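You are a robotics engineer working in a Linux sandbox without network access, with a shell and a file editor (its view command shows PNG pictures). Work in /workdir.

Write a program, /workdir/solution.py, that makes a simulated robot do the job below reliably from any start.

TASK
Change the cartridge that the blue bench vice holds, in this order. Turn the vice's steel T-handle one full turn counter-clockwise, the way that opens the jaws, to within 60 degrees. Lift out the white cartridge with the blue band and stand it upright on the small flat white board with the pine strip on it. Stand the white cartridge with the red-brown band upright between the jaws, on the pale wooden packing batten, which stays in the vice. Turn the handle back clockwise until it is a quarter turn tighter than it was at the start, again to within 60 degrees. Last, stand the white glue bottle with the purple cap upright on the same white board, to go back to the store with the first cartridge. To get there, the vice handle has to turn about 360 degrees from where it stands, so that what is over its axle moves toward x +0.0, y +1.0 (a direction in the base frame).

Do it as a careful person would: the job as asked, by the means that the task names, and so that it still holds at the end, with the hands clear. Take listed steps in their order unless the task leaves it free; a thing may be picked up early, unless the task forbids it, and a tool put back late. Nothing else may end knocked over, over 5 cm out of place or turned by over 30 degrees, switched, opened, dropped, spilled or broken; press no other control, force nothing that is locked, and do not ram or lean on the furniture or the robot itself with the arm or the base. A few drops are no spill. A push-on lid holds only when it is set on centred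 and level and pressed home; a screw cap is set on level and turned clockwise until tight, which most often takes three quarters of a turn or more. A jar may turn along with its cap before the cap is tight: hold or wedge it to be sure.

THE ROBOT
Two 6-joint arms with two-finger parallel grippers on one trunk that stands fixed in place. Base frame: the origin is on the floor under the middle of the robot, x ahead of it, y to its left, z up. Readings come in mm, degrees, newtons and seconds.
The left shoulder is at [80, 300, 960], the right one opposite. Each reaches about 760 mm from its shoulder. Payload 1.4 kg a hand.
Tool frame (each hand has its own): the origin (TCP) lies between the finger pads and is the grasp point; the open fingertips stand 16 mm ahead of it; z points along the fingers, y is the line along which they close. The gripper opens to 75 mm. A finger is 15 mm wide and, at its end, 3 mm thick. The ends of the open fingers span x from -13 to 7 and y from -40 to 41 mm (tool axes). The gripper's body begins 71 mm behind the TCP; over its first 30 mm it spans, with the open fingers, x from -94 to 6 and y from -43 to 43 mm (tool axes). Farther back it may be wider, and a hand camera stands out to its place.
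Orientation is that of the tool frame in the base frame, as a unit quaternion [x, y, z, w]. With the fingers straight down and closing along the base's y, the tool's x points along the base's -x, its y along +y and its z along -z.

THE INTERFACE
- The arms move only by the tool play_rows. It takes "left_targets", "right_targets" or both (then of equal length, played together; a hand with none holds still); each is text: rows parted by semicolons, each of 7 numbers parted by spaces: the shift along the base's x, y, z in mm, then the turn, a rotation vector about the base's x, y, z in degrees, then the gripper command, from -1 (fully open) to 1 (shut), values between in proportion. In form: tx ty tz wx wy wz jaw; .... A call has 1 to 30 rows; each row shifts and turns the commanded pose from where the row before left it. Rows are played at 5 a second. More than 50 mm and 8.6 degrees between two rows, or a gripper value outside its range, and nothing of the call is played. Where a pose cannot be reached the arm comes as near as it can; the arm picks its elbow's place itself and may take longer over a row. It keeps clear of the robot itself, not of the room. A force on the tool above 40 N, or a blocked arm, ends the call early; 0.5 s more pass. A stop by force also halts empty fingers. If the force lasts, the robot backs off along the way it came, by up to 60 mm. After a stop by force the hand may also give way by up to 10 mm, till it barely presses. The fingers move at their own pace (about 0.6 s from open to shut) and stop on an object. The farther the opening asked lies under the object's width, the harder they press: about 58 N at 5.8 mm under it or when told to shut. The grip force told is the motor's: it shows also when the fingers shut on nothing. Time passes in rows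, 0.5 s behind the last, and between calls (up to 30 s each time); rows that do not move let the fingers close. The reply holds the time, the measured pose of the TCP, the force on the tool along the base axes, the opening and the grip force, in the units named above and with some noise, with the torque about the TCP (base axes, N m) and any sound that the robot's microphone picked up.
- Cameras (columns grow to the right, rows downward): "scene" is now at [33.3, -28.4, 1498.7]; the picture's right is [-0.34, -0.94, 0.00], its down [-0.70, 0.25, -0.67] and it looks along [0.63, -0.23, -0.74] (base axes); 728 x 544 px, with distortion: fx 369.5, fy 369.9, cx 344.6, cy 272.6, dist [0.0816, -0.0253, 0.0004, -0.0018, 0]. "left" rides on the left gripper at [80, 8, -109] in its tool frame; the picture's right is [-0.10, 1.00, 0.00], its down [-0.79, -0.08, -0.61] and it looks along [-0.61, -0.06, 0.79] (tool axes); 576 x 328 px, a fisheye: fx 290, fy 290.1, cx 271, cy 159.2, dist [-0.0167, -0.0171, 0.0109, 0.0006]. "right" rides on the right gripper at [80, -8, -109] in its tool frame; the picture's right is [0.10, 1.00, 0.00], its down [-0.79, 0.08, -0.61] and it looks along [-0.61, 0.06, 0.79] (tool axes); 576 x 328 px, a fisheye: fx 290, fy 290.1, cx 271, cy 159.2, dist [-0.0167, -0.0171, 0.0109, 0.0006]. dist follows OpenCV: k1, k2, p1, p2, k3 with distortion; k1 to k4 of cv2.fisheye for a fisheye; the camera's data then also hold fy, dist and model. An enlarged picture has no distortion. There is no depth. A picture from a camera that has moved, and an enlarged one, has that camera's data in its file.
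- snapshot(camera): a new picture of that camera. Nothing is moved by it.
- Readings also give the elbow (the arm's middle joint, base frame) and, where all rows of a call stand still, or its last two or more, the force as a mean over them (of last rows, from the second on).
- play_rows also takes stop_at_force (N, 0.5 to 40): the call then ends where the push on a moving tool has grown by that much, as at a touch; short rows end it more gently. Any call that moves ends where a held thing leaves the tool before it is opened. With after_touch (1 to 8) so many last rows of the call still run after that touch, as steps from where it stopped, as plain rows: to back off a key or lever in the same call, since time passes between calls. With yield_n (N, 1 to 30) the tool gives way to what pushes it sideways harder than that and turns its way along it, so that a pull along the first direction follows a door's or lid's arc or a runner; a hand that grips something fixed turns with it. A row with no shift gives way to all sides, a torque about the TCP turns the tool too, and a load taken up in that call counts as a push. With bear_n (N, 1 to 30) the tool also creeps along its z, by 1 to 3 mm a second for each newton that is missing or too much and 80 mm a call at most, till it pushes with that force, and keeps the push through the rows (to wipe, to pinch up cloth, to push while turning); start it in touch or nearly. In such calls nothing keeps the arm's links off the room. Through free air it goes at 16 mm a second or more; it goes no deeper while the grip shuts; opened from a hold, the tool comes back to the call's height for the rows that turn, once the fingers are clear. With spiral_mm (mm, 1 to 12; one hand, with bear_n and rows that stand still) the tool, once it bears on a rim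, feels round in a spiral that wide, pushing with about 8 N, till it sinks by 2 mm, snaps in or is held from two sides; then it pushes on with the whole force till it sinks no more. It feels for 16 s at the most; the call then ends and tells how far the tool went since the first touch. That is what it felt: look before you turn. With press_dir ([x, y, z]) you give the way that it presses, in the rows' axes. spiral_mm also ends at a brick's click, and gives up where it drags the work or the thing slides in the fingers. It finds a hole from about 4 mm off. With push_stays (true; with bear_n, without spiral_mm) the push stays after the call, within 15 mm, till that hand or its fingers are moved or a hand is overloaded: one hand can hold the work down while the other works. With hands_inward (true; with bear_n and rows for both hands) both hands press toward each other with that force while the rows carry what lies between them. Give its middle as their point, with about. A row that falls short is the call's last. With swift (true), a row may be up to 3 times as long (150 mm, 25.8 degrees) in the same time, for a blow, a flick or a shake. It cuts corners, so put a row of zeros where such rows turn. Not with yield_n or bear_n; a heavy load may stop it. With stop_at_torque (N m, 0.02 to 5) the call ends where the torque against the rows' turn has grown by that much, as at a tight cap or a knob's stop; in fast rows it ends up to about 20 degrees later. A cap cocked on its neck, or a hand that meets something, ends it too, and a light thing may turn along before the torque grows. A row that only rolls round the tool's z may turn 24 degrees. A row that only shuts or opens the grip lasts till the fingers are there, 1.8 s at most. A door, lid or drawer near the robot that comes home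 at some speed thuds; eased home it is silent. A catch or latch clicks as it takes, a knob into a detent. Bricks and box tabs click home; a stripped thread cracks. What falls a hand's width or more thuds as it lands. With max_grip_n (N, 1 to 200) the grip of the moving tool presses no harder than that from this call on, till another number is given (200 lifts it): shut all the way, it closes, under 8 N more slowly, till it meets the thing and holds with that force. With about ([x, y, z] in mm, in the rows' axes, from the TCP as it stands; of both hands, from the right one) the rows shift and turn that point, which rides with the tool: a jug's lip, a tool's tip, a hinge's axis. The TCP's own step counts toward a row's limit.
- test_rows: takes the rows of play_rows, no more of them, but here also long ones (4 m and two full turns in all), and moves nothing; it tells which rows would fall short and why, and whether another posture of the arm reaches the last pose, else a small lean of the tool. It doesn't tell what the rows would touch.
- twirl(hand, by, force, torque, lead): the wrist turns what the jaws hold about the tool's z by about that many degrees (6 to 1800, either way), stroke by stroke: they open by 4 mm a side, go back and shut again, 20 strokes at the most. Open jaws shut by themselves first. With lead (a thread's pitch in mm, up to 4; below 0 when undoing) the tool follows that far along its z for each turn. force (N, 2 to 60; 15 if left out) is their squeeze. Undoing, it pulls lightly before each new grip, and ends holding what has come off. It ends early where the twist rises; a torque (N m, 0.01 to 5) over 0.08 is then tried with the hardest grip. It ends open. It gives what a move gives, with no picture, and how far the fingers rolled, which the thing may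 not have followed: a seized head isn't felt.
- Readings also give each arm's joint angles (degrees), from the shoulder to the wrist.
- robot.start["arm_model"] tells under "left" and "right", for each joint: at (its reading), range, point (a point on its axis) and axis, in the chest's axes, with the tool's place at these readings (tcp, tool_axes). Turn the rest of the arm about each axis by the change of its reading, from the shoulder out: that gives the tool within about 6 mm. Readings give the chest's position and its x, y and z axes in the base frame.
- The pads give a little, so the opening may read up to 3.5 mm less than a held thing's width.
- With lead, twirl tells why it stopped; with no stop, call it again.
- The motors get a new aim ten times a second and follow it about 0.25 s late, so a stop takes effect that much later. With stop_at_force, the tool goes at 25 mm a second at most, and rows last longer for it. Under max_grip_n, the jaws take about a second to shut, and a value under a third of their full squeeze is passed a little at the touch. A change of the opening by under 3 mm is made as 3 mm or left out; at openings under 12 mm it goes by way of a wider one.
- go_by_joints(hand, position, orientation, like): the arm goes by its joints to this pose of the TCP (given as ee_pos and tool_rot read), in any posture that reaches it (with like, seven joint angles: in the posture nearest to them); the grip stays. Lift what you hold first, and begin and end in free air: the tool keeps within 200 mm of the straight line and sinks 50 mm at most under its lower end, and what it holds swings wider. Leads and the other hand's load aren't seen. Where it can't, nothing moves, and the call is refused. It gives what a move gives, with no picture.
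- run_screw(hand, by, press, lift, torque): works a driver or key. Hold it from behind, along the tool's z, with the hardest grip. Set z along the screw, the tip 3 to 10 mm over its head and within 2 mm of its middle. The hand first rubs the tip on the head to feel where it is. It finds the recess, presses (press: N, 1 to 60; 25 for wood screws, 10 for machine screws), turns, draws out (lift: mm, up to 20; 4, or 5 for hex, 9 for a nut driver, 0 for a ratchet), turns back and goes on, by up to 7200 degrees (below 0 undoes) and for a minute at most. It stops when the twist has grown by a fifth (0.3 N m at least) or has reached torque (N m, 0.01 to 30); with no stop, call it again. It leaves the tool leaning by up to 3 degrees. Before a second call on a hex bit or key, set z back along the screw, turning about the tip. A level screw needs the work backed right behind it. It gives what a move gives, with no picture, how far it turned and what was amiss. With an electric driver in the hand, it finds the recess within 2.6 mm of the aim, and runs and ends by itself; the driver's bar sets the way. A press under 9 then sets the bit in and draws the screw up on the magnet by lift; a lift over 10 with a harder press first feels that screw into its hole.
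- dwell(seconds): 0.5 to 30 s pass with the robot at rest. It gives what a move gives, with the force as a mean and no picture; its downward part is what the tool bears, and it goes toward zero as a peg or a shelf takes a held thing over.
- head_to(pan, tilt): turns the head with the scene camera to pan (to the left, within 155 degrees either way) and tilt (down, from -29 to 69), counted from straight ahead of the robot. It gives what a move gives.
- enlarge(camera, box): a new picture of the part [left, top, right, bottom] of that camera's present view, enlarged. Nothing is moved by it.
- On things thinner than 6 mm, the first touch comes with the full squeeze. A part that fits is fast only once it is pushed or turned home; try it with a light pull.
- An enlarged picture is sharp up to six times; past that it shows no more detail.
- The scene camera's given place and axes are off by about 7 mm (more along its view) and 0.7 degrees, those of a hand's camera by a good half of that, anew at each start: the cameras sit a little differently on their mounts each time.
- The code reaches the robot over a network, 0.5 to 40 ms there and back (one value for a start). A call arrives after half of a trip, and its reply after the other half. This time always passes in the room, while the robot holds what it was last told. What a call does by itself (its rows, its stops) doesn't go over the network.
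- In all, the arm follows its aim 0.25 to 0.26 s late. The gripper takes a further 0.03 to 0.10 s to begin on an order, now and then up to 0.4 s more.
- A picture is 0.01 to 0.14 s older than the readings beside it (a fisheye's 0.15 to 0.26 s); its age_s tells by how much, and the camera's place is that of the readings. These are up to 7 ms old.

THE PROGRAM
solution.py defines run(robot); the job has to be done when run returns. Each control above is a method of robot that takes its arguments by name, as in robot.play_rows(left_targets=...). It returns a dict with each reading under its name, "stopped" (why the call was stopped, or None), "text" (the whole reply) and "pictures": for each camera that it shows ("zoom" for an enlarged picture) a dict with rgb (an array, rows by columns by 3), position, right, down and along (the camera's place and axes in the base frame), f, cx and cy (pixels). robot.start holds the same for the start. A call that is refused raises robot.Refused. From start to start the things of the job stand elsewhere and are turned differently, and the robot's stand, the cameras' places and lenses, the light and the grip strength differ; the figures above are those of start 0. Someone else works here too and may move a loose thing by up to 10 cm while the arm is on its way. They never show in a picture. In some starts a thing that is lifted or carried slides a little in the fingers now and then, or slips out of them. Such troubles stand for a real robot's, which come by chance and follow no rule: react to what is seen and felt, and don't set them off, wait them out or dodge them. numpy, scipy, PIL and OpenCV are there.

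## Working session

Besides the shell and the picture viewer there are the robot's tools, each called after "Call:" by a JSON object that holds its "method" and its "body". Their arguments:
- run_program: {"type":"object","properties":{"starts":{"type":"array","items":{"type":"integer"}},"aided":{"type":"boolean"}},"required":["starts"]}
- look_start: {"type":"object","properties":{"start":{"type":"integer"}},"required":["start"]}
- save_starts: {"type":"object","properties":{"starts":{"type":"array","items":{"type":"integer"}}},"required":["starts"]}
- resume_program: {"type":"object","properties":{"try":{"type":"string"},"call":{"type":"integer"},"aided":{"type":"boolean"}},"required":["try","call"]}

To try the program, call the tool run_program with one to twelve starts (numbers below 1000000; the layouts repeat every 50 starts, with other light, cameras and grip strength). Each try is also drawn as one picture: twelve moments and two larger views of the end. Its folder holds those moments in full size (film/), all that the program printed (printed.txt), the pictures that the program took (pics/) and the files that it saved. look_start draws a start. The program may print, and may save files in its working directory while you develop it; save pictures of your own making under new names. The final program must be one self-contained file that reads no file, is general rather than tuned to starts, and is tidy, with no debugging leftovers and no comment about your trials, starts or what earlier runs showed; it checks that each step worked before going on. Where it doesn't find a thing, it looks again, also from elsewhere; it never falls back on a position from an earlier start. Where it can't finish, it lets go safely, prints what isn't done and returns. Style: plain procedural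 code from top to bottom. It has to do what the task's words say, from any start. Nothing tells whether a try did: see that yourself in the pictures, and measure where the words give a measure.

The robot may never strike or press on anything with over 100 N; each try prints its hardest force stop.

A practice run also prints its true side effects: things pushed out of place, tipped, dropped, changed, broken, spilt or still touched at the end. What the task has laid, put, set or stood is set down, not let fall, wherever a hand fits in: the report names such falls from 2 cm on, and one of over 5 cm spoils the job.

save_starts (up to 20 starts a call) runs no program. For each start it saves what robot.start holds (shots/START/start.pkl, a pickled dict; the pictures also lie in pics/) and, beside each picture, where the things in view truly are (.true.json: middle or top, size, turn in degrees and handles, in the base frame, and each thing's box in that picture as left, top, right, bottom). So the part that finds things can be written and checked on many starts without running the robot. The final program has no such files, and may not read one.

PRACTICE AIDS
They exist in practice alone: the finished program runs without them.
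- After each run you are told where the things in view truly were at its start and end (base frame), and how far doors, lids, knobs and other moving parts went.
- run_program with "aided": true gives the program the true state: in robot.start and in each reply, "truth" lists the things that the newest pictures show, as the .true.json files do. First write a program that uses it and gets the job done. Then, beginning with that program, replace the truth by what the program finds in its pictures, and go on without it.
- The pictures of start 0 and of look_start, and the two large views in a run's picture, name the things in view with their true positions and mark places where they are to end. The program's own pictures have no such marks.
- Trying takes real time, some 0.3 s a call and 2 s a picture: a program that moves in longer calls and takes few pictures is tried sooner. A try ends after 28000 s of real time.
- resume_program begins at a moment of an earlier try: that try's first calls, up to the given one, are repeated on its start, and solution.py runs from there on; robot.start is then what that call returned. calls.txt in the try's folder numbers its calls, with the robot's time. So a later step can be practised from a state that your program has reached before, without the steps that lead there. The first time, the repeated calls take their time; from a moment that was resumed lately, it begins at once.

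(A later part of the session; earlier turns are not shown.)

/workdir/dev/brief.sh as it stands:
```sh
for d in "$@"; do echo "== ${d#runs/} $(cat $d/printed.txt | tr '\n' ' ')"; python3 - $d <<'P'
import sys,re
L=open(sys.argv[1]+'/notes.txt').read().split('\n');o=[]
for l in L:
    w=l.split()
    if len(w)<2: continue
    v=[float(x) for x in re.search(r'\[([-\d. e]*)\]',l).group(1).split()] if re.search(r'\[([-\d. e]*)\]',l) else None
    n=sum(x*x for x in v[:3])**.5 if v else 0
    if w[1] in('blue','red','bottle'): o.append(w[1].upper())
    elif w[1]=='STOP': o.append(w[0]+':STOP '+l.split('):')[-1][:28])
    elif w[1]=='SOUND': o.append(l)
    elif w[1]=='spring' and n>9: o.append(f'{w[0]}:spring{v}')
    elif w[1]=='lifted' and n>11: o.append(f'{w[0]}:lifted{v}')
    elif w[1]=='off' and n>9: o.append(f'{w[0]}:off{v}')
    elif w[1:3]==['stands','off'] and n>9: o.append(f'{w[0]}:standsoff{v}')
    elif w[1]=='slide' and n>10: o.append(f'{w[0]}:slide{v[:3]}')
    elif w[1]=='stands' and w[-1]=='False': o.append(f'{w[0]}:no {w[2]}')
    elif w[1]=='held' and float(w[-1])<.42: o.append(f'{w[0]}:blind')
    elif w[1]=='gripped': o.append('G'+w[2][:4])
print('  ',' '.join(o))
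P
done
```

Call:
{"method": "run_program", "body": {"starts": [160,161,162,163,164,165,166,167,168,169,170,171]}}

```text
start 160: the program ran to its end; ended at 454 s after 265 calls; force stops 0; side effects: none; picture: runs/055_start160/film.png
truly, at the start (base frame, mm): vice handle middle [301.0, -510.0, 777.0], turned to 720.0 degrees (shut 0.0, open 4900.0); silicone cartridge middle [462.0, -490.0, 940.0], turned 0.0 degrees; cleated board middle [670.0, -330.0, 868.0], turned 90.0 degrees; adhesive cartridge middle [527.0, -56.0, 977.0], turned 115.0 degrees; pale batten middle [461.0, -510.0, 808.0], turned 0.0 degrees; glue bottle middle [626.0, -41.0, 947.0], turned 1.0 degrees; vice jaw middle [422.0, -510.0, 813.0], slid to 6.0 (shut -2.0, open 55.0)
truly, at the end (base frame, mm): vice handle middle [302.0, -510.0, 777.0], turned to 804.4 degrees (shut 0.0, open 4900.0); silicone cartridge middle [609.0, -384.0, 994.0], turned 9.0 degrees; cleated board middle [670.0, -330.0, 868.0], turned 90.0 degrees; adhesive cartridge middle [462.0, -492.0, 940.0], turned 60.0 degrees; pale batten middle [462.0, -510.0, 808.0], turned 0.0 degrees; glue bottle middle [604.0, -227.0, 964.0], turned 0.0 degrees
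truly, parts that move: vice handle turns from 0 (shut) to 4900 (open) degrees: 720 at the start, 353.5 to 804.4 on the way, 804.4 at the end; vice jaw slides from -2 (shut) to 55 (open) mm: 6 at the start, 1.9 to 6.9 on the way, 6.9 at the end; left cleat screw slides from -1 (shut) to 27 (open) mm: 26 at the start, 26 to 26 on the way, 26 at the end; back right carcass screw slides from -1 (shut) to 23 (open) mm: 0 at the start, 0 to 0 on the way, 0 at the end; front right carcass screw slides from -1 (shut) to 23 (open) mm: 0 at the start, 0 to 0 on the way, 0 at the end; right cleat screw slides from -1 (shut) to 27 (open) mm: 26 at the start, 26 to 26 on the way, 26 at the end

start 161: the program ran to its end; ended at 533 s after 286 calls; force stops 0; side effects: none; picture: runs/055_start161/film.png
truly, at the start (base frame, mm): vice handle middle [503.0, -148.0, 777.0], turned to 720.0 degrees (shut 0.0, open 4900.0); silicone cartridge middle [602.0, -20.0, 940.0], turned 45.0 degrees; cleated board middle [694.0, 129.0, 868.0], turned 135.0 degrees; adhesive cartridge middle [383.0, 311.0, 977.0], turned 159.0 degrees; pale batten middle [616.0, -35.0, 808.0], turned 45.0 degrees; glue bottle middle [478.0, 221.0, 947.0], turned 178.0 degrees; vice jaw middle [588.0, -62.0, 813.0], slid to 6.0 (shut -2.0, open 55.0); front right carcass screw middle [720.0, 480.0, 1023.0], slid to 0.0 (shut -1.0, open 23.0); pine cleat middle [694.0, 129.0, 886.0], turned 135.0 degrees
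truly, at the end (base frame, mm): vice handle middle [504.0, -147.0, 777.0], turned to 803.9 degrees (shut 0.0, open 4900.0); silicone cartridge middle [651.0, 85.0, 994.0], turned 66.0 degrees; cleated board middle [694.0, 129.0, 868.0], turned 135.0 degrees; adhesive cartridge middle [609.0, -26.0, 940.0], turned 165.0 degrees; pale batten middle [617.0, -34.0, 808.0], turned 45.0 degrees; glue bottle middle [573.0, 165.0, 965.0], turned 151.0 degrees
truly, parts that move: vice handle turns from 0 (shut) to 4900 (open) degrees: 720 at the start, 361 to 803.9 on the way, 803.9 at the end; vice jaw slides from -2 (shut) to 55 (open) mm: 6 at the start, 2 to 6.9 on the way, 6.9 at the end; front right carcass screw slides from -1 (shut) to 23 (open) mm: 0 at the start, 0 to 0 on the way, 0 at the end; back right carcass screw slides from -1 (shut) to 23 (open) mm: 0 at the start, 0 to 0 on the way, 0 at the end; left cleat screw slides from -1 (shut) to 27 (open) mm: 26 at the start, 26 to 26 on the way, 26 at the end; right cleat screw slides from -1 (shut) to 27 (open) mm: 26 at the start, 26 to 26 on the way, 26 at the end
The blue-band cartridge has slipped in the fingers.

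start 162: the program ran to its end; ended at 485 s after 281 calls; force stops 0; side effects: none; picture: runs/055_start162/film.png
truly, at the start (base frame, mm): vice handle middle [301.0, -510.0, 777.0], turned to 720.0 degrees (shut 0.0, open 4900.0); silicone cartridge middle [462.0, -490.0, 940.0], turned 0.0 degrees; cleated board middle [670.0, -345.0, 868.0], turned 90.0 degrees; adhesive cartridge middle [530.0, -55.0, 977.0], turned 96.0 degrees; pale batten middle [461.0, -510.0, 808.0], turned 0.0 degrees; glue bottle middle [643.0, -135.0, 947.0], turned -12.0 degrees; vice jaw middle [422.0, -510.0, 813.0], slid to 6.0 (shut -2.0, open 55.0)
truly, at the end (base frame, mm): vice handle middle [302.0, -510.0, 777.0], turned to 806.1 degrees (shut 0.0, open 4900.0); silicone cartridge middle [610.0, -399.0, 994.0], turned 10.0 degrees; cleated board middle [670.0, -345.0, 868.0], turned 90.0 degrees; adhesive cartridge middle [462.0, -497.0, 940.0], turned 30.0 degrees; pale batten middle [462.0, -510.0, 808.0], turned 0.0 degrees; glue bottle middle [604.0, -243.0, 964.0], turned -3.0 degrees
truly, parts that move: vice handle turns from 0 (shut) to 4900 (open) degrees: 720 at the start, 353.4 to 806.1 on the way, 806.1 at the end; vice jaw slides from -2 (shut) to 55 (open) mm: 6 at the start, 1.9 to 7 on the way, 7 at the end; left cleat screw slides from -1 (shut) to 27 (open) mm: 26 at the start, 26 to 26 on the way, 26 at the end; back right carcass screw slides from -1 (shut) to 23 (open) mm: 0 at the start, 0 to 0 on the way, 0 at the end; front right carcass screw slides from -1 (shut) to 23 (open) mm: 0 at the start, 0 to 0 on the way, 0 at the end; right cleat screw slides from -1 (shut) to 27 (open) mm: 26 at the start, 26 to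 26 on the way, 26 at the end

start 163: the program ran to its end; ended at 719 s after 421 calls; force stops 0; side effects: wood glue tipped; picture: runs/055_start163/film.png
truly, at the start (base frame, mm): vice handle middle [574.0, -148.0, 777.0], turned to 720.0 degrees (shut 0.0, open 4900.0); silicone cartridge middle [672.0, -20.0, 940.0], turned 45.0 degrees; cleated board middle [733.0, 215.0, 868.0], turned 135.0 degrees; adhesive cartridge middle [479.0, 327.0, 977.0], turned 36.0 degrees; pale batten middle [687.0, -35.0, 808.0], turned 45.0 degrees; glue bottle middle [561.0, 407.0, 947.0], turned -145.0 degrees; vice jaw middle [659.0, -62.0, 813.0], slid to 6.0 (shut -2.0, open 55.0); pine cleat middle [733.0, 215.0, 886.0], turned 135.0 degrees
truly, at the end (base frame, mm): vice handle middle [574.0, -147.0, 777.0], turned to 804.4 degrees (shut 0.0, open 4900.0); silicone cartridge middle [692.0, 172.0, 994.0], turned 75.0 degrees; cleated board middle [732.0, 214.0, 868.0], turned 135.0 degrees; adhesive cartridge middle [688.0, -35.0, 940.0], turned -15.0 degrees; pale batten middle [687.0, -34.0, 808.0], turned 45.0 degrees; glue bottle middle [541.0, 293.0, 881.0], turned -38.0 degrees
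truly, parts that move: vice handle turns from 0 (shut) to 4900 (open) degrees: 720 at the start, 369.6 to 804.4 on the way, 804.4 at the end; vice jaw slides from -2 (shut) to 55 (open) mm: 6 at the start, 2.1 to 6.9 on the way, 6.9 at the end; right cleat screw slides from -1 (shut) to 27 (open) mm: 26 at the start, 26 to 26 on the way, 26 at the end; back right carcass screw slides from -1 (shut) to 23 (open) mm: 0 at the start, 0 to 0 on the way, 0 at the end; front right carcass screw slides from -1 (shut) to 23 (open) mm: 0 at the start, 0 to 0 on the way, 0 at the end; left cleat screw slides from -1 (shut) to 27 (open) mm: 26 at the start, 26 to 26 on the way, 26 at the end
Stopped, as the glue bottle isn't seen standing anywhere. Not done: standing the glue bottle on the board, making sure that all still stands in its place.

start 164: the program ran to its end; ended at 538 s after 313 calls; force stops 0; side effects: none; picture: runs/055_start164/film.png
truly, at the start (base frame, mm): vice handle middle [201.0, -510.0, 777.0], turned to 720.0 degrees (shut 0.0, open 4900.0); silicone cartridge middle [362.0, -490.0, 940.0], turned 0.0 degrees; cleated board middle [570.0, -405.0, 868.0], turned 90.0 degrees; adhesive cartridge middle [487.0, -120.0, 977.0], turned -96.0 degrees; pale batten middle [361.0, -510.0, 808.0], turned 0.0 degrees; glue bottle middle [471.0, -196.0, 947.0], turned 145.0 degrees; vice jaw middle [322.0, -510.0, 813.0], slid to 6.0 (shut -2.0, open 55.0); worktop end piece middle [620.0, -655.0, 914.0], turned 0.0 degrees
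truly, at the end (base frame, mm): vice handle middle [202.0, -510.0, 777.0], turned to 806.1 degrees (shut 0.0, open 4900.0); silicone cartridge middle [504.0, -454.0, 994.0], turned 13.0 degrees; cleated board middle [570.0, -405.0, 868.0], turned 90.0 degrees; adhesive cartridge middle [362.0, -507.0, 940.0], turned -180.0 degrees; pale batten middle [362.0, -510.0, 808.0], turned 0.0 degrees; glue bottle middle [505.0, -301.0, 964.0], turned 175.0 degrees
truly, parts that move: vice handle turns from 0 (shut) to 4900 (open) degrees: 720 at the start, 353.1 to 806.1 on the way, 806.1 at the end; vice jaw slides from -2 (shut) to 55 (open) mm: 6 at the start, 1.9 to 7 on the way, 7 at the end; right cleat screw slides from -1 (shut) to 27 (open) mm: 26 at the start, 26 to 26 on the way, 26 at the end; left cleat screw slides from -1 (shut) to 27 (open) mm: 26 at the start, 26 to 26 on the way, 26 at the end; back right carcass screw slides from -1 (shut) to 23 (open) mm: 0 at the start, 0 to 0 on the way, 0 at the end; front right carcass screw slides from -1 (shut) to 23 (open) mm: 0 at the start, 0 to 0 on the way, 0 at the end

start 165: the program ran to its end; ended at 590 s after 349 calls; force stops 0; side effects: none; picture: runs/055_start165/film.png
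truly, at the start (base frame, mm): vice handle middle [574.0, -218.0, 777.0], turned to 720.0 degrees (shut 0.0, open 4900.0); silicone cartridge middle [672.0, -91.0, 940.0], turned 45.0 degrees; cleated board middle [764.0, 57.0, 868.0], turned 135.0 degrees; adhesive cartridge middle [464.0, 256.0, 977.0], turned 124.0 degrees; pale batten middle [687.0, -105.0, 808.0], turned 45.0 degrees; glue bottle middle [592.0, 244.0, 947.0], turned 46.0 degrees; vice jaw middle [659.0, -133.0, 813.0], slid to 6.0 (shut -2.0, open 55.0); front right carcass screw middle [791.0, 409.0, 1023.0], slid to 0.0 (shut -1.0, open 23.0)
truly, at the end (base frame, mm): vice handle middle [574.0, -218.0, 777.0], turned to 804.8 degrees (shut 0.0, open 4900.0); silicone cartridge middle [703.0, 29.0, 994.0], turned 49.0 degrees; cleated board middle [764.0, 57.0, 868.0], turned 135.0 degrees; adhesive cartridge middle [680.0, -98.0, 940.0], turned 75.0 degrees; pale batten middle [687.0, -105.0, 808.0], turned 45.0 degrees; glue bottle middle [623.0, 95.0, 964.0], turned -26.0 degrees
truly, parts that move: vice handle turns from 0 (shut) to 4900 (open) degrees: 720 at the start, 356.8 to 804.8 on the way, 804.8 at the end; vice jaw slides from -2 (shut) to 55 (open) mm: 6 at the start, 2 to 6.9 on the way, 6.9 at the end; front right carcass screw slides from -1 (shut) to 23 (open) mm: 0 at the start, 0 to 0 on the way, 0 at the end; right cleat screw slides from -1 (shut) to 27 (open) mm: 26 at the start, 26 to 26 on the way, 26 at the end; left cleat screw slides from -1 (shut) to 27 (open) mm: 26 at the start, 26 to 26 on the way, 26 at the end; back right carcass screw slides from -1 (shut) to 23 (open) mm: 0 at the start, 0 to 0 on the way, 0 at the end

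start 166: the program ran to its end; ended at 483 s after 275 calls; force stops 0; side effects: none; picture: runs/055_start166/film.png
truly, at the start (base frame, mm): vice handle middle [574.0, -148.0, 777.0], turned to 720.0 degrees (shut 0.0, open 4900.0); silicone cartridge middle [672.0, -20.0, 940.0], turned 45.0 degrees; cleated board middle [718.0, 229.0, 868.0], turned 135.0 degrees; adhesive cartridge middle [478.0, 338.0, 977.0], turned -22.0 degrees; pale batten middle [687.0, -35.0, 808.0], turned 45.0 degrees; glue bottle middle [530.0, 425.0, 947.0], turned 114.0 degrees; vice jaw middle [659.0, -62.0, 813.0], slid to 6.0 (shut -2.0, open 55.0); pine cleat middle [718.0, 229.0, 886.0], turned 135.0 degrees
truly, at the end (base frame, mm): vice handle middle [574.0, -147.0, 777.0], turned to 805.9 degrees (shut 0.0, open 4900.0); silicone cartridge middle [672.0, 185.0, 994.0], turned 76.0 degrees; cleated board middle [718.0, 229.0, 868.0], turned 135.0 degrees; adhesive cartridge middle [678.0, -25.0, 940.0], turned -105.0 degrees; pale batten middle [687.0, -34.0, 808.0], turned 45.0 degrees; glue bottle middle [585.0, 257.0, 964.0], turned 117.0 degrees
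truly, parts that move: vice handle turns from 0 (shut) to 4900 (open) degrees: 720 at the start, 359.4 to 805.9 on the way, 805.9 at the end; vice jaw slides from -2 (shut) to 55 (open) mm: 6 at the start, 2 to 7 on the way, 7 at the end; right cleat screw slides from -1 (shut) to 27 (open) mm: 26 at the start, 26 to 26 on the way, 26 at the end; back right carcass screw slides from -1 (shut) to 23 (open) mm: 0 at the start, 0 to 0 on the way, 0 at the end; front right carcass screw slides from -1 (shut) to 23 (open) mm: 0 at the start, 0 to 0 on the way, 0 at the end; left cleat screw slides from -1 (shut) to 27 (open) mm: 26 at the start, 26 to 26 on the way, 26 at the end

start 167: the program ran to its end; ended at 493 s after 284 calls; force stops 0; side effects: none; picture: runs/055_start167/film.png
truly, at the start (base frame, mm): vice handle middle [351.0, -210.0, 777.0], turned to 720.0 degrees (shut 0.0, open 4900.0); silicone cartridge middle [512.0, -190.0, 940.0], turned 0.0 degrees; cleated board middle [720.0, -135.0, 868.0], turned 90.0 degrees; adhesive cartridge middle [603.0, 209.0, 977.0], turned -66.0 degrees; pale batten middle [511.0, -210.0, 808.0], turned 0.0 degrees; glue bottle middle [707.0, 123.0, 947.0], turned -1.0 degrees; vice jaw middle [472.0, -210.0, 813.0], slid to 6.0 (shut -2.0, open 55.0); pine cleat middle [720.0, -135.0, 886.0], turned 90.0 degrees; worktop end piece middle [770.0, -385.0, 914.0], turned 0.0 degrees
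truly, at the end (base frame, mm): vice handle middle [352.0, -210.0, 777.0], turned to 807.7 degrees (shut 0.0, open 4900.0); silicone cartridge middle [658.0, -133.0, 994.0], turned -6.0 degrees; cleated board middle [720.0, -135.0, 868.0], turned 90.0 degrees; adhesive cartridge middle [512.0, -197.0, 940.0], turned -90.0 degrees; pale batten middle [512.0, -210.0, 808.0], turned 0.0 degrees; glue bottle middle [648.0, -13.0, 964.0], turned -23.0 degrees
truly, parts that move: vice handle turns from 0 (shut) to 4900 (open) degrees: 720 at the start, 353 to 807.7 on the way, 807.7 at the end; vice jaw slides from -2 (shut) to 55 (open) mm: 6 at the start, 1.9 to 7 on the way, 7 at the end; left cleat screw slides from -1 (shut) to 27 (open) mm: 26 at the start, 26 to 26 on the way, 26 at the end; back right carcass screw slides from -1 (shut) to 23 (open) mm: 0 at the start, 0 to 0 on the way, 0 at the end; front right carcass screw slides from -1 (shut) to 23 (open) mm: 0 at the start, 0 to 0 on the way, 0 at the end; right cleat screw slides from -1 (shut) to 27 (open) mm: 26 at the start, 26 to 26 on the way, 26 at the end

start 168: the program ran to its end; ended at 449 s after 261 calls; force stops 0; side effects: none; picture: runs/055_start168/film.png
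truly, at the start (base frame, mm): vice handle middle [301.0, -460.0, 777.0], turned to 720.0 degrees (shut 0.0, open 4900.0); silicone cartridge middle [462.0, -440.0, 940.0], turned 0.0 degrees; cleated board middle [670.0, -325.0, 868.0], turned 90.0 degrees; adhesive cartridge middle [565.0, -37.0, 977.0], turned -4.0 degrees; pale batten middle [461.0, -460.0, 808.0], turned 0.0 degrees; glue bottle middle [703.0, -107.0, 947.0], turned -133.0 degrees; vice jaw middle [422.0, -460.0, 813.0], slid to 6.0 (shut -2.0, open 55.0); pine cleat middle [670.0, -325.0, 886.0], turned 90.0 degrees; worktop end piece middle [720.0, -575.0, 914.0], turned 0.0 degrees
truly, at the end (base frame, mm): vice handle middle [302.0, -460.0, 777.0], turned to 805.1 degrees (shut 0.0, open 4900.0); silicone cartridge middle [601.0, -321.0, 994.0], turned 18.0 degrees; cleated board middle [670.0, -325.0, 868.0], turned 90.0 degrees; adhesive cartridge middle [462.0, -441.0, 940.0], turned -60.0 degrees; pale batten middle [462.0, -460.0, 808.0], turned 0.0 degrees; glue bottle middle [600.0, -190.0, 964.0], turned -150.0 degrees
truly, parts that move: vice handle turns from 0 (shut) to 4900 (open) degrees: 720 at the start, 366.6 to 805.1 on the way, 805.1 at the end; vice jaw slides from -2 (shut) to 55 (open) mm: 6 at the start, 2.1 to 6.9 on the way, 6.9 at the end; left cleat screw slides from -1 (shut) to 27 (open) mm: 26 at the start, 26 to 26 on the way, 26 at the end; back right carcass screw slides from -1 (shut) to 23 (open) mm: 0 at the start, 0 to 0 on the way, 0 at the end; front right carcass screw slides from -1 (shut) to 23 (open) mm: 0 at the start, 0 to 0 on the way, 0 at the end; right cleat screw slides from -1 (shut) to 27 (open) mm: 26 at the start, 26 to 26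 on the way, 26 at the end

start 169: the program ran to its end; ended at 516 s after 294 calls; force stops 0; side effects: none; picture: runs/055_start169/film.png
truly, at the start (base frame, mm): vice handle middle [574.0, -148.0, 777.0], turned to 720.0 degrees (shut 0.0, open 4900.0); silicone cartridge middle [672.0, -20.0, 940.0], turned 45.0 degrees; cleated board middle [765.0, 129.0, 868.0], turned 135.0 degrees; adhesive cartridge middle [491.0, 334.0, 977.0], turned -126.0 degrees; pale batten middle [687.0, -35.0, 808.0], turned 45.0 degrees; glue bottle middle [533.0, 201.0, 947.0], turned 124.0 degrees; vice jaw middle [659.0, -62.0, 813.0], slid to 6.0 (shut -2.0, open 55.0)
truly, at the end (base frame, mm): vice handle middle [574.0, -147.0, 777.0], turned to 804.8 degrees (shut 0.0, open 4900.0); silicone cartridge middle [721.0, 87.0, 994.0], turned 69.0 degrees; cleated board middle [765.0, 129.0, 868.0], turned 135.0 degrees; adhesive cartridge middle [679.0, -25.0, 940.0], turned -165.0 degrees; pale batten middle [687.0, -34.0, 808.0], turned 45.0 degrees; glue bottle middle [644.0, 155.0, 964.0], turned 146.0 degrees
truly, parts that move: vice handle turns from 0 (shut) to 4900 (open) degrees: 720 at the start, 367.9 to 804.8 on the way, 804.8 at the end; vice jaw slides from -2 (shut) to 55 (open) mm: 6 at the start, 2.1 to 6.9 on the way, 6.9 at the end; right cleat screw slides from -1 (shut) to 27 (open) mm: 26 at the start, 26 to 26 on the way, 26 at the end; left cleat screw slides from -1 (shut) to 27 (open) mm: 26 at the start, 26 to 26 on the way, 26 at the end; back right carcass screw slides from -1 (shut) to 23 (open) mm: 0 at the start, 0 to 0 on the way, 0 at the end; front right carcass screw slides from -1 (shut) to 23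 (open) mm: 0 at the start, 0 to 0 on the way, 0 at the end

start 170: the program ran to its end; ended at 552 s after 318 calls; force stops 0; side effects: none; picture: runs/055_start170/film.png
truly, at the start (base frame, mm): vice handle middle [201.0, -510.0, 777.0], turned to 720.0 degrees (shut 0.0, open 4900.0); silicone cartridge middle [362.0, -490.0, 940.0], turned 0.0 degrees; cleated board middle [570.0, -401.0, 868.0], turned 90.0 degrees; adhesive cartridge middle [485.0, -54.0, 977.0], turned 12.0 degrees; pale batten middle [361.0, -510.0, 808.0], turned 0.0 degrees; glue bottle middle [599.0, -141.0, 947.0], turned 99.0 degrees; vice jaw middle [322.0, -510.0, 813.0], slid to 6.0 (shut -2.0, open 55.0); worktop end piece middle [620.0, -651.0, 914.0], turned 0.0 degrees; pine cleat middle [570.0, -401.0, 886.0], turned 90.0 degrees
truly, at the end (base frame, mm): vice handle middle [202.0, -510.0, 777.0], turned to 807.8 degrees (shut 0.0, open 4900.0); silicone cartridge middle [507.0, -400.0, 994.0], turned 16.0 degrees; cleated board middle [570.0, -401.0, 868.0], turned 90.0 degrees; adhesive cartridge middle [362.0, -492.0, 940.0], turned -60.0 degrees; pale batten middle [362.0, -510.0, 808.0], turned 0.0 degrees; glue bottle middle [511.0, -278.0, 964.0], turned 25.0 degrees
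truly, parts that move: vice handle turns from 0 (shut) to 4900 (open) degrees: 720 at the start, 349 to 807.8 on the way, 807.8 at the end; vice jaw slides from -2 (shut) to 55 (open) mm: 6 at the start, 1.9 to 7 on the way, 7 at the end; left cleat screw slides from -1 (shut) to 27 (open) mm: 26 at the start, 26 to 26 on the way, 26 at the end; back right carcass screw slides from -1 (shut) to 23 (open) mm: 0 at the start, 0 to 0 on the way, 0 at the end; front right carcass screw slides from -1 (shut) to 23 (open) mm: 0 at the start, 0 to 0 on the way, 0 at the end; right cleat screw slides from -1 (shut) to 27 (open) mm: 26 at the start, 26 to 26 on the way, 26 at the end

start 171: the program ran to its end; ended at 646 s after 355 calls; force stops 0; side effects: none; picture: runs/055_start171/film.png
truly, at the start (base frame, mm): vice handle middle [574.0, -218.0, 777.0], turned to 720.0 degrees (shut 0.0, open 4900.0); silicone cartridge middle [672.0, -91.0, 940.0], turned 45.0 degrees; cleated board middle [774.0, 103.0, 868.0], turned 135.0 degrees; adhesive cartridge middle [418.0, 310.0, 977.0], turned 146.0 degrees; pale batten middle [687.0, -105.0, 808.0], turned 45.0 degrees; glue bottle middle [520.0, 171.0, 947.0], turned -99.0 degrees; vice jaw middle [659.0, -133.0, 813.0], slid to 6.0 (shut -2.0, open 55.0); front right carcass screw middle [791.0, 409.0, 1023.0], slid to 0.0 (shut -1.0, open 23.0)
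truly, at the end (base frame, mm): vice handle middle [574.0, -218.0, 777.0], turned to 801.9 degrees (shut 0.0, open 4900.0); silicone cartridge middle [624.0, 132.0, 994.0], turned 27.0 degrees; cleated board middle [774.0, 103.0, 868.0], turned 135.0 degrees; adhesive cartridge middle [678.0, -96.0, 940.0], turned 135.0 degrees; pale batten middle [687.0, -105.0, 808.0], turned 45.0 degrees; glue bottle middle [739.0, 228.0, 964.0], turned -161.0 degrees
truly, parts that move: vice handle turns from 0 (shut) to 4900 (open) degrees: 720 at the start, 357.6 to 801.9 on the way, 801.9 at the end; vice jaw slides from -2 (shut) to 55 (open) mm: 6 at the start, 2 to 6.9 on the way, 6.9 at the end; front right carcass screw slides from -1 (shut) to 23 (open) mm: 0 at the start, 0 to 0 on the way, 0 at the end; right cleat screw slides from -1 (shut) to 27 (open) mm: 26 at the start, 26 to 26 on the way, 26 at the end; left cleat screw slides from -1 (shut) to 27 (open) mm: 26 at the start, 26 to 26 on the way, 26 at the end; back right carcass screw slides from -1 (shut) to 23 (open) mm: 0 at the start, 0 to 0 on the way, 0 at the end
The blue-band cartridge has slipped in the fingers.
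```

```bash
cd /workdir; sh dev/brief.sh runs/055_start*
```

```text
== 055_start160 
   BLUE G46.0 RED G45.2 BOTTLE G41.0 247:standsoff[-12.3, -1.9, -13.5]
== 055_start161 The blue-band cartridge has slipped in the fingers. 
   BLUE G45.5 98:slide[-11.5, 0.5, -45.6] BLUE G44.4 RED G44.7 BOTTLE G38.6 268:blind
== 055_start162 
   BLUE BLUE G45.8 122:spring[-2.4, 0.3, -11.3] RED G45.8 BOTTLE G40.9 263:standsoff[-7.2, -0.4, -6.9]
== 055_start163 Stopped, as the glue bottle isn't seen standing anywhere. Not done: standing the glue bottle on the board, making sure that all still stands in its place. 
   BLUE BLUE G45.6 RED RED G44.1 175:slide[-11.7, 0.9, -4.4] 178:slide[-10.7, 0.8, -8.3] 180:blind 185:STOP  the arm was blocked; the co 191:off[-6.2, -2.3, -6.2] BOTTLE BOTTLE G39.4 335:off[7.9, -1.7, 7.3] 338:blind 361:no bottle 373:no bottle 385:no bottle 391:no bottle 391:no bottle 397:no bottle 403:no bottle 403:no bottle 409:no bottle 419:no bottle 419:no bottle
== 055_start164 
   BLUE G45.1 RED G46.2 BOTTLE G39.3
== 055_start165 
   BLUE G44.1 BLUE G46.2 143:STOP  the arm was blocked; the co RED G44.8 BOTTLE G38.8
== 055_start166 
   BLUE G45.6 RED G45.2 BOTTLE G48.2
== 055_start167 
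   BLUE G45.2 RED G46.0 BOTTLE BOTTLE G39.1
== 055_start168 
   BLUE G45.4 RED G44.7 BOTTLE G50.6
== 055_start169 
   BLUE G45.8 RED G45.4 BOTTLE BOTTLE G39.4
== 055_start170 
   BLUE G45.9 RED G46.2 BOTTLE G60.5 300:standsoff[-6.7, 2.4, -8.6]
== 055_start171 The blue-band cartridge has slipped in the fingers. 
   BLUE G44.4 BLUE G45.1 148:STOP  the held thing left the too BLUE G44.9 186:off[9.2, -4.7, 23.8] 188:standsoff[9.1, -4.6, 25.7] RED G44.9 BOTTLE G48.3 335:blind 343:spring[-2.0, -0.1, -11.6]
```

```bash
cd /workdir; ls; ls runs | tail -30; wc -l parts/*; cat runs/055_start163/notes.txt | tail -80
```

```text
dev
parts
pics
runs
shots
solution.py
start0
v
053_start148
053_start149
053_start191
053_start241
053_start291
053_start87
054_start142
054_start143
054_start150
054_start151
054_start152
054_start153
054_start154
054_start155
054_start156
054_start157
054_start158
054_start159
055_start160
055_start161
055_start162
055_start163
055_start164
055_start165
055_start166
055_start167
055_start168
055_start169
055_start170
055_start171
  127 parts/10_kin.py
  101 parts/20_plan.py
  166 parts/30_move.py
  109 parts/40_world.py
  155 parts/50_grip.py
  150 parts/60_fit.py
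   55 parts/62_models.py
  346 parts/64_look.py
  168 parts/70_handle.py
  278 parts/80_steps.py
 1655 total
267    crank 85 88.60 f 9.40 r 80.80 u 0.70 -0.00
268    crank 65 64.50 f 9.40 r 79.80 u -0.10 0.00
269    crank 40 36.40 f 8.70 r 80.30 u -1.10 0.00
270    crank 12 4.90 f 7.30 r 80.90 u -2.20 0.00
271    crank -19 -20.00 f 7.10 r 80.70 u -3.40 0.00
272    crank -44 -43.40 f 7.20 r 80.60 u -3.90 -0.00
273    crank -63 -61.30 f 7.80 r 80.60 u -4.20 0.00
276 stroke right -24 118.69 -91.31 118.69
278 hand right vice [-23.8  -8.1  -0.4   3.2  -1.3  -5.7   5.1] 0.59 False
281   pinched 18.30 [ 25.1  57.8  78.2  35.1 -20.4  73.8]
282    crank 112 118.20 f 9.20 r 83.40 u 1.60 -0.00
283    crank 106 108.30 f 10.00 r 83.50 u 2.20 0.00
284    crank 84 85.80 f 10.50 r 80.90 u 1.20 -0.00
285    crank 62 61.00 f 10.30 r 80.50 u 0.30 -0.00
286    crank 37 35.40 f 10.00 r 80.80 u -0.70 0.00
287    crank 11 6.80 f 9.20 r 81.60 u -1.90 0.00
288    crank -17 -17.80 f 9.10 r 80.60 u -3.10 0.00
289    crank -42 -39.70 f 9.70 r 80.10 u -3.60 0.00
290    crank -64 -64.70 f 9.30 r 79.50 u -3.70 0.00
291    crank -89 -86.10 f 10.00 r 78.70 u -2.90 -0.00
292    crank -91 -89.50 f 10.40 r 78.20 u -2.60 -0.00
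298 jaw -89.48 -91.52 0.58
298 handle -89.48 [ -1.8  -3.1  -0.1 -83.8] 0.60
300 board [755.  236.4  45.9] [755.1 236.1  45.7] 0.60
302 stands blue [715.4 191.3 877. ] [ 0.2  0.1 -4.9] 0.58 True
304 stands red [712.2 -24.1 823. ] [1.3 1.  8.5] 0.65 True
306 stands bottle [577. 432. 860.] [-0.   0.1 37.2] 0.55 True
306 bottle {'merit': np.float64(44.478543934698294), 'hand': 'left', 'pitch': 32.0, 'yaw': np.float64(36.829405137818156), 'slope': 32, 'spot': (-1, 105)}
309 hand left bottle [-12.8 -21.3  12.8  -1.2   0.5  -0.2  -0.7] 0.46 True
313 board [755.1 236.1  45.7] [755.4 236.4  45.8] 0.58
315 stands blue [715.6 191.4 877. ] [-0.2  0.  -5.5] 0.58 True
317 stands red [713.5 -23.1 823. ] [-0.1  0.2  3.4] 0.66 True
319 stands bottle [577.  432.1 860. ] [ 0.2 -0.4 33. ] 0.55 True
319 bottle {'merit': np.float64(44.51699101893904), 'hand': 'left', 'pitch': 32.0, 'yaw': np.float64(29.286995473362783), 'slope': 32, 'spot': (-1, 105)}
321 hand left bottle [ -6.3 -19.9  11.5  -0.2  -1.6  -0.2   4.9] 0.44 True
324 hand left bottle [ -8.9 -21.4  13.1   0.1  -1.7   0.1   5. ] 0.38 True
327   gripped 39.40 [  6.9  18.4 107.7  -4.   18.8 -12.6] 29.29 32.98
328    lifted [ 5.3  1.5 -4.7]
329 sag 110 0.00 39.40
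329  carry bottle [635.4 263.6 877. ] -28.32 30 1
335    off [ 7.9 -1.7  7.3]
336 sag 145 0.00 27.70
336 hover bottle left (array([106.7,   2.4,  70.6]), array([[-0.5, -0. ,  0.9],
       [-0. ,  1. , -0. ],
       [-0.9, -0. , -0.5]])) [627.1 229.8 895.6]
338 held left bottle [ -8.9 -21.4  13.1] [-2.2  5.4 19.  -1.6  0.4] 0.13
340 board [755.4 236.4  45.8] [755.3 234.4  46.5] 0.45
345    off [-0.4  0.2 -3. ]
347    off [ 0.5 -0.3  2. ]
348    lower 17.61 2.30 1.32
349    lower 16.93 1.30 -0.66
349    stands off [-1.2  0.5  2.3]
350    spring [ 0.1 -1.2  1.3]
355 board [755.4 236.4  45.8] [755.3 234.8  46. ] 0.58
357 stands blue [715.4 191.4 877. ] [ 0.3 -1.5 -2.3] 0.59 True
359 stands red [713.4 -22.9 823. ] [ 0.3 -0.1  2.5] 0.66 True
361 stands bottle [634.2 264.1 877. ] [-24.6  -3.9 132.8] 0.08 False
365 stands bottle [427.1 220.5 860. ] [ -7.1   2.7 130.6] -0.00 True
369 stands bottle [412. 236. 860.] [  7.3 -12.5 114. ] 0.01 True
373 stands bottle [425.5 197.8 860. ] [-40.1 -16.3 136.9] 0.09 False
377 stands bottle [426.1 220.  860. ] [ -7.    3.  132.3] 0.00 True
381 stands bottle [411.7 235.4 860. ] [  5.9 -13.3 107.5] 0.00 True
385 stands bottle [425.5 197.7 860. ] [-40.5 -15.5 138.7] 0.09 False
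388 hand left board [ 7.9 -3.4 -9.2 -0.7 -2.1 -2.9  1.1] 0.43 False
391 stands bottle [374.  271.9 860. ] [ 12.3   4.5 116. ] -0.02 False
391 stands bottle [374.  271.9 860. ] [ -5.5  -1.7 -29.2] 0.13 False
394 hand right board [ 0.2  4.7 26.6  2.7  3.8 -4.2  3. ] 0.49 False
397 stands bottle [361.3  48.8 860. ] [-35.1 -24.  104.3] -0.02 False
397 stands bottle [361.3  48.8 860. ] [11.3  1.4 -7.2] -0.01 True
400 hand left board [-1.5 -4.4 -4.9  1.2 -1.8 -2.4 -0. ] 0.46 False
403 stands bottle [378.7 292.2 860. ] [ 35.8  25.4 134.9] 0.04 False
403 stands bottle [378.7 292.2 860. ] [-5.2 -2.2 40.5] 0.10 False
406 hand right board [-10.4  -4.6   6.4   2.6   4.6  -4.   -0.3] 0.48 False
409 stands bottle [367.5  92.9 860. ] [ 44.6  -3.9 101.8] -0.01 False
409 stands bottle [367.5  92.9 860. ] [  1.3   9.  127.7] -0.04 True
412 hand left board [ 3.7  1.1 -7.1 -2.2 -1.2 -3.4 -1.1] 0.43 False
416 hand right board [ 1.8  8.1 24.1  2.2  1.1 -4.4 -2.2] 0.44 False
419 stands bottle [363.9  25.4 860. ] [ 10.8 -27.2 147.3] 0.05 False
419 stands bottle [363.9  25.4 860. ] [-18.8 -65.2 130.9] 0.01 False
421 cpu 143.30
```

```bash
cd /workdir; cat parts/80_steps*
```

```text
# ---------------------------------------------------------------- moving a thing

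def held_foot(job, hand, hold):
    tcp, rot = pose(job, hand)
    return tcp + rot @ hold[0]


def guided(job, hand, hold, foot):
    """A goal for a held thing's foot. Between the jaws it is shifted across to where they have it, so as not to push them."""
    now, across = held_foot(job, hand, hold), job["vice"][1][:, 0]
    seen = now - job["offset"][hand]
    return foot + (seen[2] < BENCH_TOP and lies_within(job["vice"], seen, (20, 95))) * (across @ (now - foot)) * across


def grip(job, hand, name):
    """Shuts the fingers on a standing thing, anew while that turns it straighter between them."""
    width = set_jaws(job, hand, 0.0)
    for _ in range(4):
        if not holds(job, hand, name) or width < LOOSE[name]["widths"][0] + 1.5:
            break
        set_jaws(job, hand, min(width + 12, FULL_OPENING))
        before, width = width, set_jaws(job, hand, 0.0)
        note('  again', before, width) #DEBUG
        if width > before - 0.5:
            break
    return holds(job, hand, name)


def take(job, name, option, leeway):
    """Grips a standing thing, led by the hand's camera; returns the hold, or None if that fails.

    A thing that shows farther from its place than the leeway may have been moved, and is left for a new look."""
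    hand, foot, size, model = option["hand"], job["foot"][name], LOOSE[name], thing_model(name)
    tcp, rot = holding_pose(planned_hold(name, option["pitch"]), foot, option["yaw"])
    out, error = way_out(option["yaw"], option["slope"]), np.zeros(6)
    ready = tcp + out + 20 * UP * (joint_room(solve_joints(hand, tcp + out + 20 * UP, rot)) > 0)
    job["jaw"][hand] = FULL_OPENING
    travel(job, hand, solve_joints(hand, ready, rot), obstacles(job, hand))
    settle_at(job, hand, ready, rot, 6.0)
    for doubt, share in ((1.0, 0.7), (0.4, 0.0)):
        seen = see_by_hand(job, hand, name, lambda angle: placed(model, foot, turn(2, job["bottle yaw"] + angle)),
                           error, doubt)
        if seen is None or np.linalg.norm(seen[0][:2]) > leeway:
            break
        error = seen[0]
        job["offset"][hand] = error[:3]
        goal = tcp + error[:3] + share * out, spin(error[3:] * [1, 1, 0]) @ rot
        if move_to(job, hand, *goal):
            break
        settle_at(job, hand, *goal, 3.0)
    else:
        if grip(job, hand, name):
            note('  gripped', opening(job, hand), joints(job, hand), option["yaw"], job["bottle yaw"]) #DEBUG
            now, held = pose(job, hand)
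            pinch = held.T @ (foot + error[:3] + size["grip"] * UP - now) * [1, 0, 1]
            return pinch - size["grip"] * held.T @ UP, turn(2, -option["yaw"]) @ held
        set_jaws(job, hand, FULL_OPENING)
    move_to(job, hand, tcp + error[:3] + out, rot)
    return None


def bring(job, hand, hold, foot, yaw, within=3.0):
    """Takes a held thing straight to a place; tells whether it got there."""
    move_to(job, hand, *holding_pose(hold, guided(job, hand, hold, foot), yaw), SLOW)
    settle_at(job, hand, *holding_pose(hold, guided(job, hand, hold, foot), yaw), within)
    note('   off', held_foot(job, hand, hold) - foot) #DEBUG
    return np.linalg.norm(held_foot(job, hand, hold) - foot) < 12


def lift(job, hand, name, hold, foot, yaw):
    """Takes over the weight of the gripped thing and raises its foot to a place; tells whether it got there."""
    job["push"][hand] = (hold[0] + LOOSE[name]["middle"] * hold[1].T @ UP, job["push"][hand][1])
    leg = straight(hand, pose(job, hand), holding_pose(hold, guided(job, hand, hold, foot), yaw))
    follow(job, hand, [np.array([leg[0]] * 6), leg], (14.0, 2.0), LOOSE[name]["weight"] * UP)
    settle_at(job, hand, *holding_pose(hold, guided(job, hand, hold, foot), yaw), 7.0)
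    note('   lifted', held_foot(job, hand, hold) - foot) #DEBUG
    return np.linalg.norm(held_foot(job, hand, hold) - foot) < 15


def lower_until_standing(job, hand, weight, most):
    """Lets the weight of the held thing down on what lies under it, at most so far down; tells whether it came to stand."""
    (point, force), lowest = job["push"][hand], pose(job, hand)[0][2] - most
    for _ in range(7):
        q, height = joints(job, hand), pose(job, hand)[0][2]
        if height < lowest:
            break
        step = -0.6 * weight * UP
        free_fall = height - link_frames(hand, q + joint_lead(hand, q, point, step))[3][0][2]
        force = force + step
        follow(job, hand, [np.array([q] * 6)], (4.0, 1.0), force)
        note('   lower', free_fall, height - pose(job, hand)[0][2], force[2]) #DEBUG
        if force[2] < 0 and height - pose(job, hand)[0][2] < 0.2 * free_fall:
            return True
    return False


def set_down(job, hand, name, hold, feet, yaw, sight):
    """Takes a held thing from feet[-1] down to feet[0]; tells whether it stands there, or else backs out with it.

    The height at which it touches sets the hand's offset right, along the line of sight if the thing was seen."""
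    offset, number = job["offset"][hand], len(feet) - 1
    while number > 0 and bring(job, hand, hold, feet[number] + offset, yaw):
        number -= 1
    for tolerance in (6.0, 9.0, 12.0) if number == 0 else ():
        bring(job, hand, hold, feet[0] + offset + 4 * UP, yaw)
        standing = lower_until_standing(job, hand, LOOSE[name]["weight"], 30.0)
        miss = held_foot(job, hand, hold) - guided(job, hand, hold, feet[0] + offset)
        note('   stands off', miss) #DEBUG
        if standing and np.linalg.norm(miss) < tolerance:
            job["offset"][hand] = offset
            return True
        trusted = standing and (sight is not None or abs(offset[2] + miss[2] - job["offset"][hand][2]) < 13)
        offset = offset + trusted * miss[2] * (UP if sight is None or feet[0][2] < BENCH_TOP else sight)
        lift(job, hand, name, hold, feet[1] + offset, yaw)
        if not trusted:
            break
    for foot in feet[number + 1:]:
        bring(job, hand, hold, foot + offset, yaw)
    return False


def held_yaw(job, hand, hold):
    return heading((pose(job, hand)[1] @ hold[1].T)[:, 0])


def let_go(job, hand, name, hold, slope):
    """Opens the fingers, takes back what the arm springs by, and draws them away from a thing."""
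    yaw, before = held_yaw(job, hand, hold), pose(job, hand)
    job["foot"][name] = held_foot(job, hand, hold) - job["offset"][hand]
    job["foot"][name][2] = level_under(job, job["foot"][name])
    job["push"][hand], job["sent"] = (np.zeros(3), np.zeros(3)), None
    set_jaws(job, hand, FULL_OPENING)
    note('   spring', pose(job, hand)[0] - before[0]) #DEBUG
    move_to(job, hand, *before)
    move_to(job, hand, pose(job, hand)[0] + way_out(yaw, slope), turn(2, yaw) @ hold[1])


def plan_carry(job, hand, name, hold, start, places):
    """Feet, yaw, slope and route for the first of the places to which the held thing can be taken, or None."""
    offset = job["offset"][hand]
    for feet in places:
        merit, yaw, slope = put_stance(job, hand, name, hold, feet, offset)
        if np.isfinite(merit):
            legs = carry_route(hand, name, hold, start + np.append(offset, 0), np.append(feet[-1] + offset, yaw),
                               obstacles(job, hand, (name,), offset))
            if legs is not None:
                return feet, yaw, slope, legs
    return None


def carry(job, name, option, hold):
    """Takes the gripped thing to its goal and lets go of it there; if it won't stand there, where it came from."""
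    hand, pitch, slope, feet = option["hand"], option["pitch"], option["slope"], lift_feet(name, job["foot"].pop(name))
    home, standing = goal_feet(job, name, SLOT_SPOTS[0]) if name == "blue" else feet, True
    spots = sorted({option["spot"], *GOALS[name]}, key=lambda spot: np.abs(np.subtract(spot, option["spot"])) @ [100, 1])
    spots.sort(key=lambda spot: -min(put_stance(job, hand, name, hold, goal_feet(job, name, spot),
                                                job["offset"][hand])[0], 12))
    start, job["load"] = np.append(feet[-1], option["yaw"]), name
    try:
        for attempt in range(6):
            places = [goal_feet(job, name, spot) for spot in spots if attempt < 4] + [home] * (not standing)
            plan = plan_carry(job, hand, name, hold, start, places)
            if plan is None:
                break
            standing, lifted = False, lift(job, hand, name, hold, start[:3] + job["offset"][hand], start[3])
            if attempt == 0 and np.linalg.norm(see_hold(job, hand, name, hold, pitch)[0] - hold[0]) > 20:
                raise Slipped
            if not lifted:
                continue
            feet, yaw, slope, legs = plan
            note(' carry', name, feet[0], yaw, slope, len(legs)) #DEBUG
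            if not follow(job, hand, legs, CALM) and bring(job, hand, hold, feet[-1] + job["offset"][hand], yaw, 5.0):
                hold = see_hold(job, hand, name, hold, pitch)
                note('hover', name, hand, hold, held_foot(job, hand, hold)) #DEBUG
                sight = see_held(job, hand, name, held_foot(job, hand, hold), yaw)
                if feet[0][2] < BOARD_TOP or not board_has_moved(job):
                    standing = set_down(job, hand, name, hold, feet, yaw, sight)
                    if standing:
                        break
                    spots = spots[1:] + spots[:1]
            start = np.append(held_foot(job, hand, hold) - job["offset"][hand], held_yaw(job, hand, hold))
            start[2] = max(start[2], feet[-1][2])
    except Slipped:
        print(f"The {TITLE[name]} has slipped in the fingers.")
        standing = opening(job, hand) < 8
    job["load"] = None
    if not standing:
        lower_until_standing(job, hand, LOOSE[name]["weight"], 100.0)
    let_go(job, hand, name, hold, slope)


def in_place(job, name):
    """Whether a thing was last seen standing where the job wants it."""
    frame, reach = (job["vice"], (12, 65)) if name == "red" else (job["board"], (88, 138))
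    return name in job["foot"] and lies_within(frame, job["foot"][name], reach)


def move_thing(job, name):
    """Moves a thing till it is seen standing at its goal."""
    failed = []
    for _ in range(6):
        survey(job)
        if name not in job["foot"]:
            raise Trouble(f"the {TITLE[name]} isn't seen standing anywhere")
        if in_place(job, name):
            return
        option = best_option(job, name, failed[1:])[1]
        if option is None:
            raise Trouble(f"no hand can take the {TITLE[name]} to its place")
        note(name, option) #DEBUG
        hold = take(job, name, option, 50.0 if failed else 20.0)
        failed.append((option["hand"], option["pitch"]))
        if hold is not None:
            carry(job, name, option, hold)
        park(job, option["hand"])
    raise Trouble(f"the {TITLE[name]} doesn't get to its place")


# ---------------------------------------------------------------- the job

def check_places(job, names):
    """Looks at the things once more, and takes back to the board what doesn't stand on it any longer."""
    if not in_place(job, "red"):
        raise Trouble(f"the {TITLE['red']} isn't seen between the jaws")
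    for name in names:
        if not in_place(job, name):
            move_thing(job, name)


def withdraw(job, hand):
    """Lets a hand set down and let go of what it holds, and takes it out of the way where there is a clear way."""
    job["load"] = job["sent"] = None
    try:
        if job["jaw"][hand] == 0 and opening(job, hand) > 8:
            if opening(job, hand) > 30:
                lower_until_standing(job, hand, CARTRIDGE["weight"], 100.0)
            job["push"][hand] = (np.zeros(3), np.zeros(3))
            set_jaws(job, hand, FULL_OPENING)
            tcp, rot = pose(job, hand)
            move_to(job, hand, tcp - KNOB_BACK_OFF * rot[:, 2], rot)
        if "board" in job:
            park(job, hand)
    except (Trouble, job["robot"].Refused) as trouble:
        print(f"The {hand} arm stays where it is, as {trouble}.")


STEPS = [("opening the vice by a full turn", turn_handle, 360.0),
         ("standing the blue-band cartridge on the board", move_thing, "blue"),
         ("standing the red-band cartridge between the jaws", move_thing, "red"),
         ("closing the vice a quarter turn tighter than it was", turn_handle, -90.0),
         ("standing the glue bottle on the board", move_thing, "bottle"),
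         ("making sure that all still stands in its place", check_places, ("blue", "bottle"))]


def run(robot):
    job = {"robot": robot, "reading": robot.start, "foot": {}, "parked": {}, "load": None, "sent": None,
           "bottle yaw": 0.0, "crank force": 7.0, "middle": turn(2, robot.start["head pan, tilt"][0]) @ [550.0, 0.0, 900.0],
           "jaw": {hand: FULL_OPENING for hand in SIDE}, "push": {hand: (np.zeros(3), np.zeros(3)) for hand in SIDE},
           "offset": {hand: np.zeros(3) for hand in SIDE}, "handle error": {hand: np.zeros(6) for hand in SIDE}}
    job["mount"] = {"scene": np.zeros(3), **{hand: see_mount(job, hand) for hand in SIDE}}
    left_to_do = list(STEPS)
    try:
        for hand in SIDE:
            rise_clear(job, hand)
        clear_view(job)
        find_vice(job)
        survey(job)
        see_handle(job)
        while left_to_do:
            _, step, argument = left_to_do[0]
            step(job, argument)
            left_to_do.pop(0)
    except (Trouble, robot.Refused) as trouble:
        print(f"Stopped, as {trouble}. Not done: {', '.join(title for title, _, _ in left_to_do)}.")
        for hand in SIDE:
            withdraw(job, hand)
```

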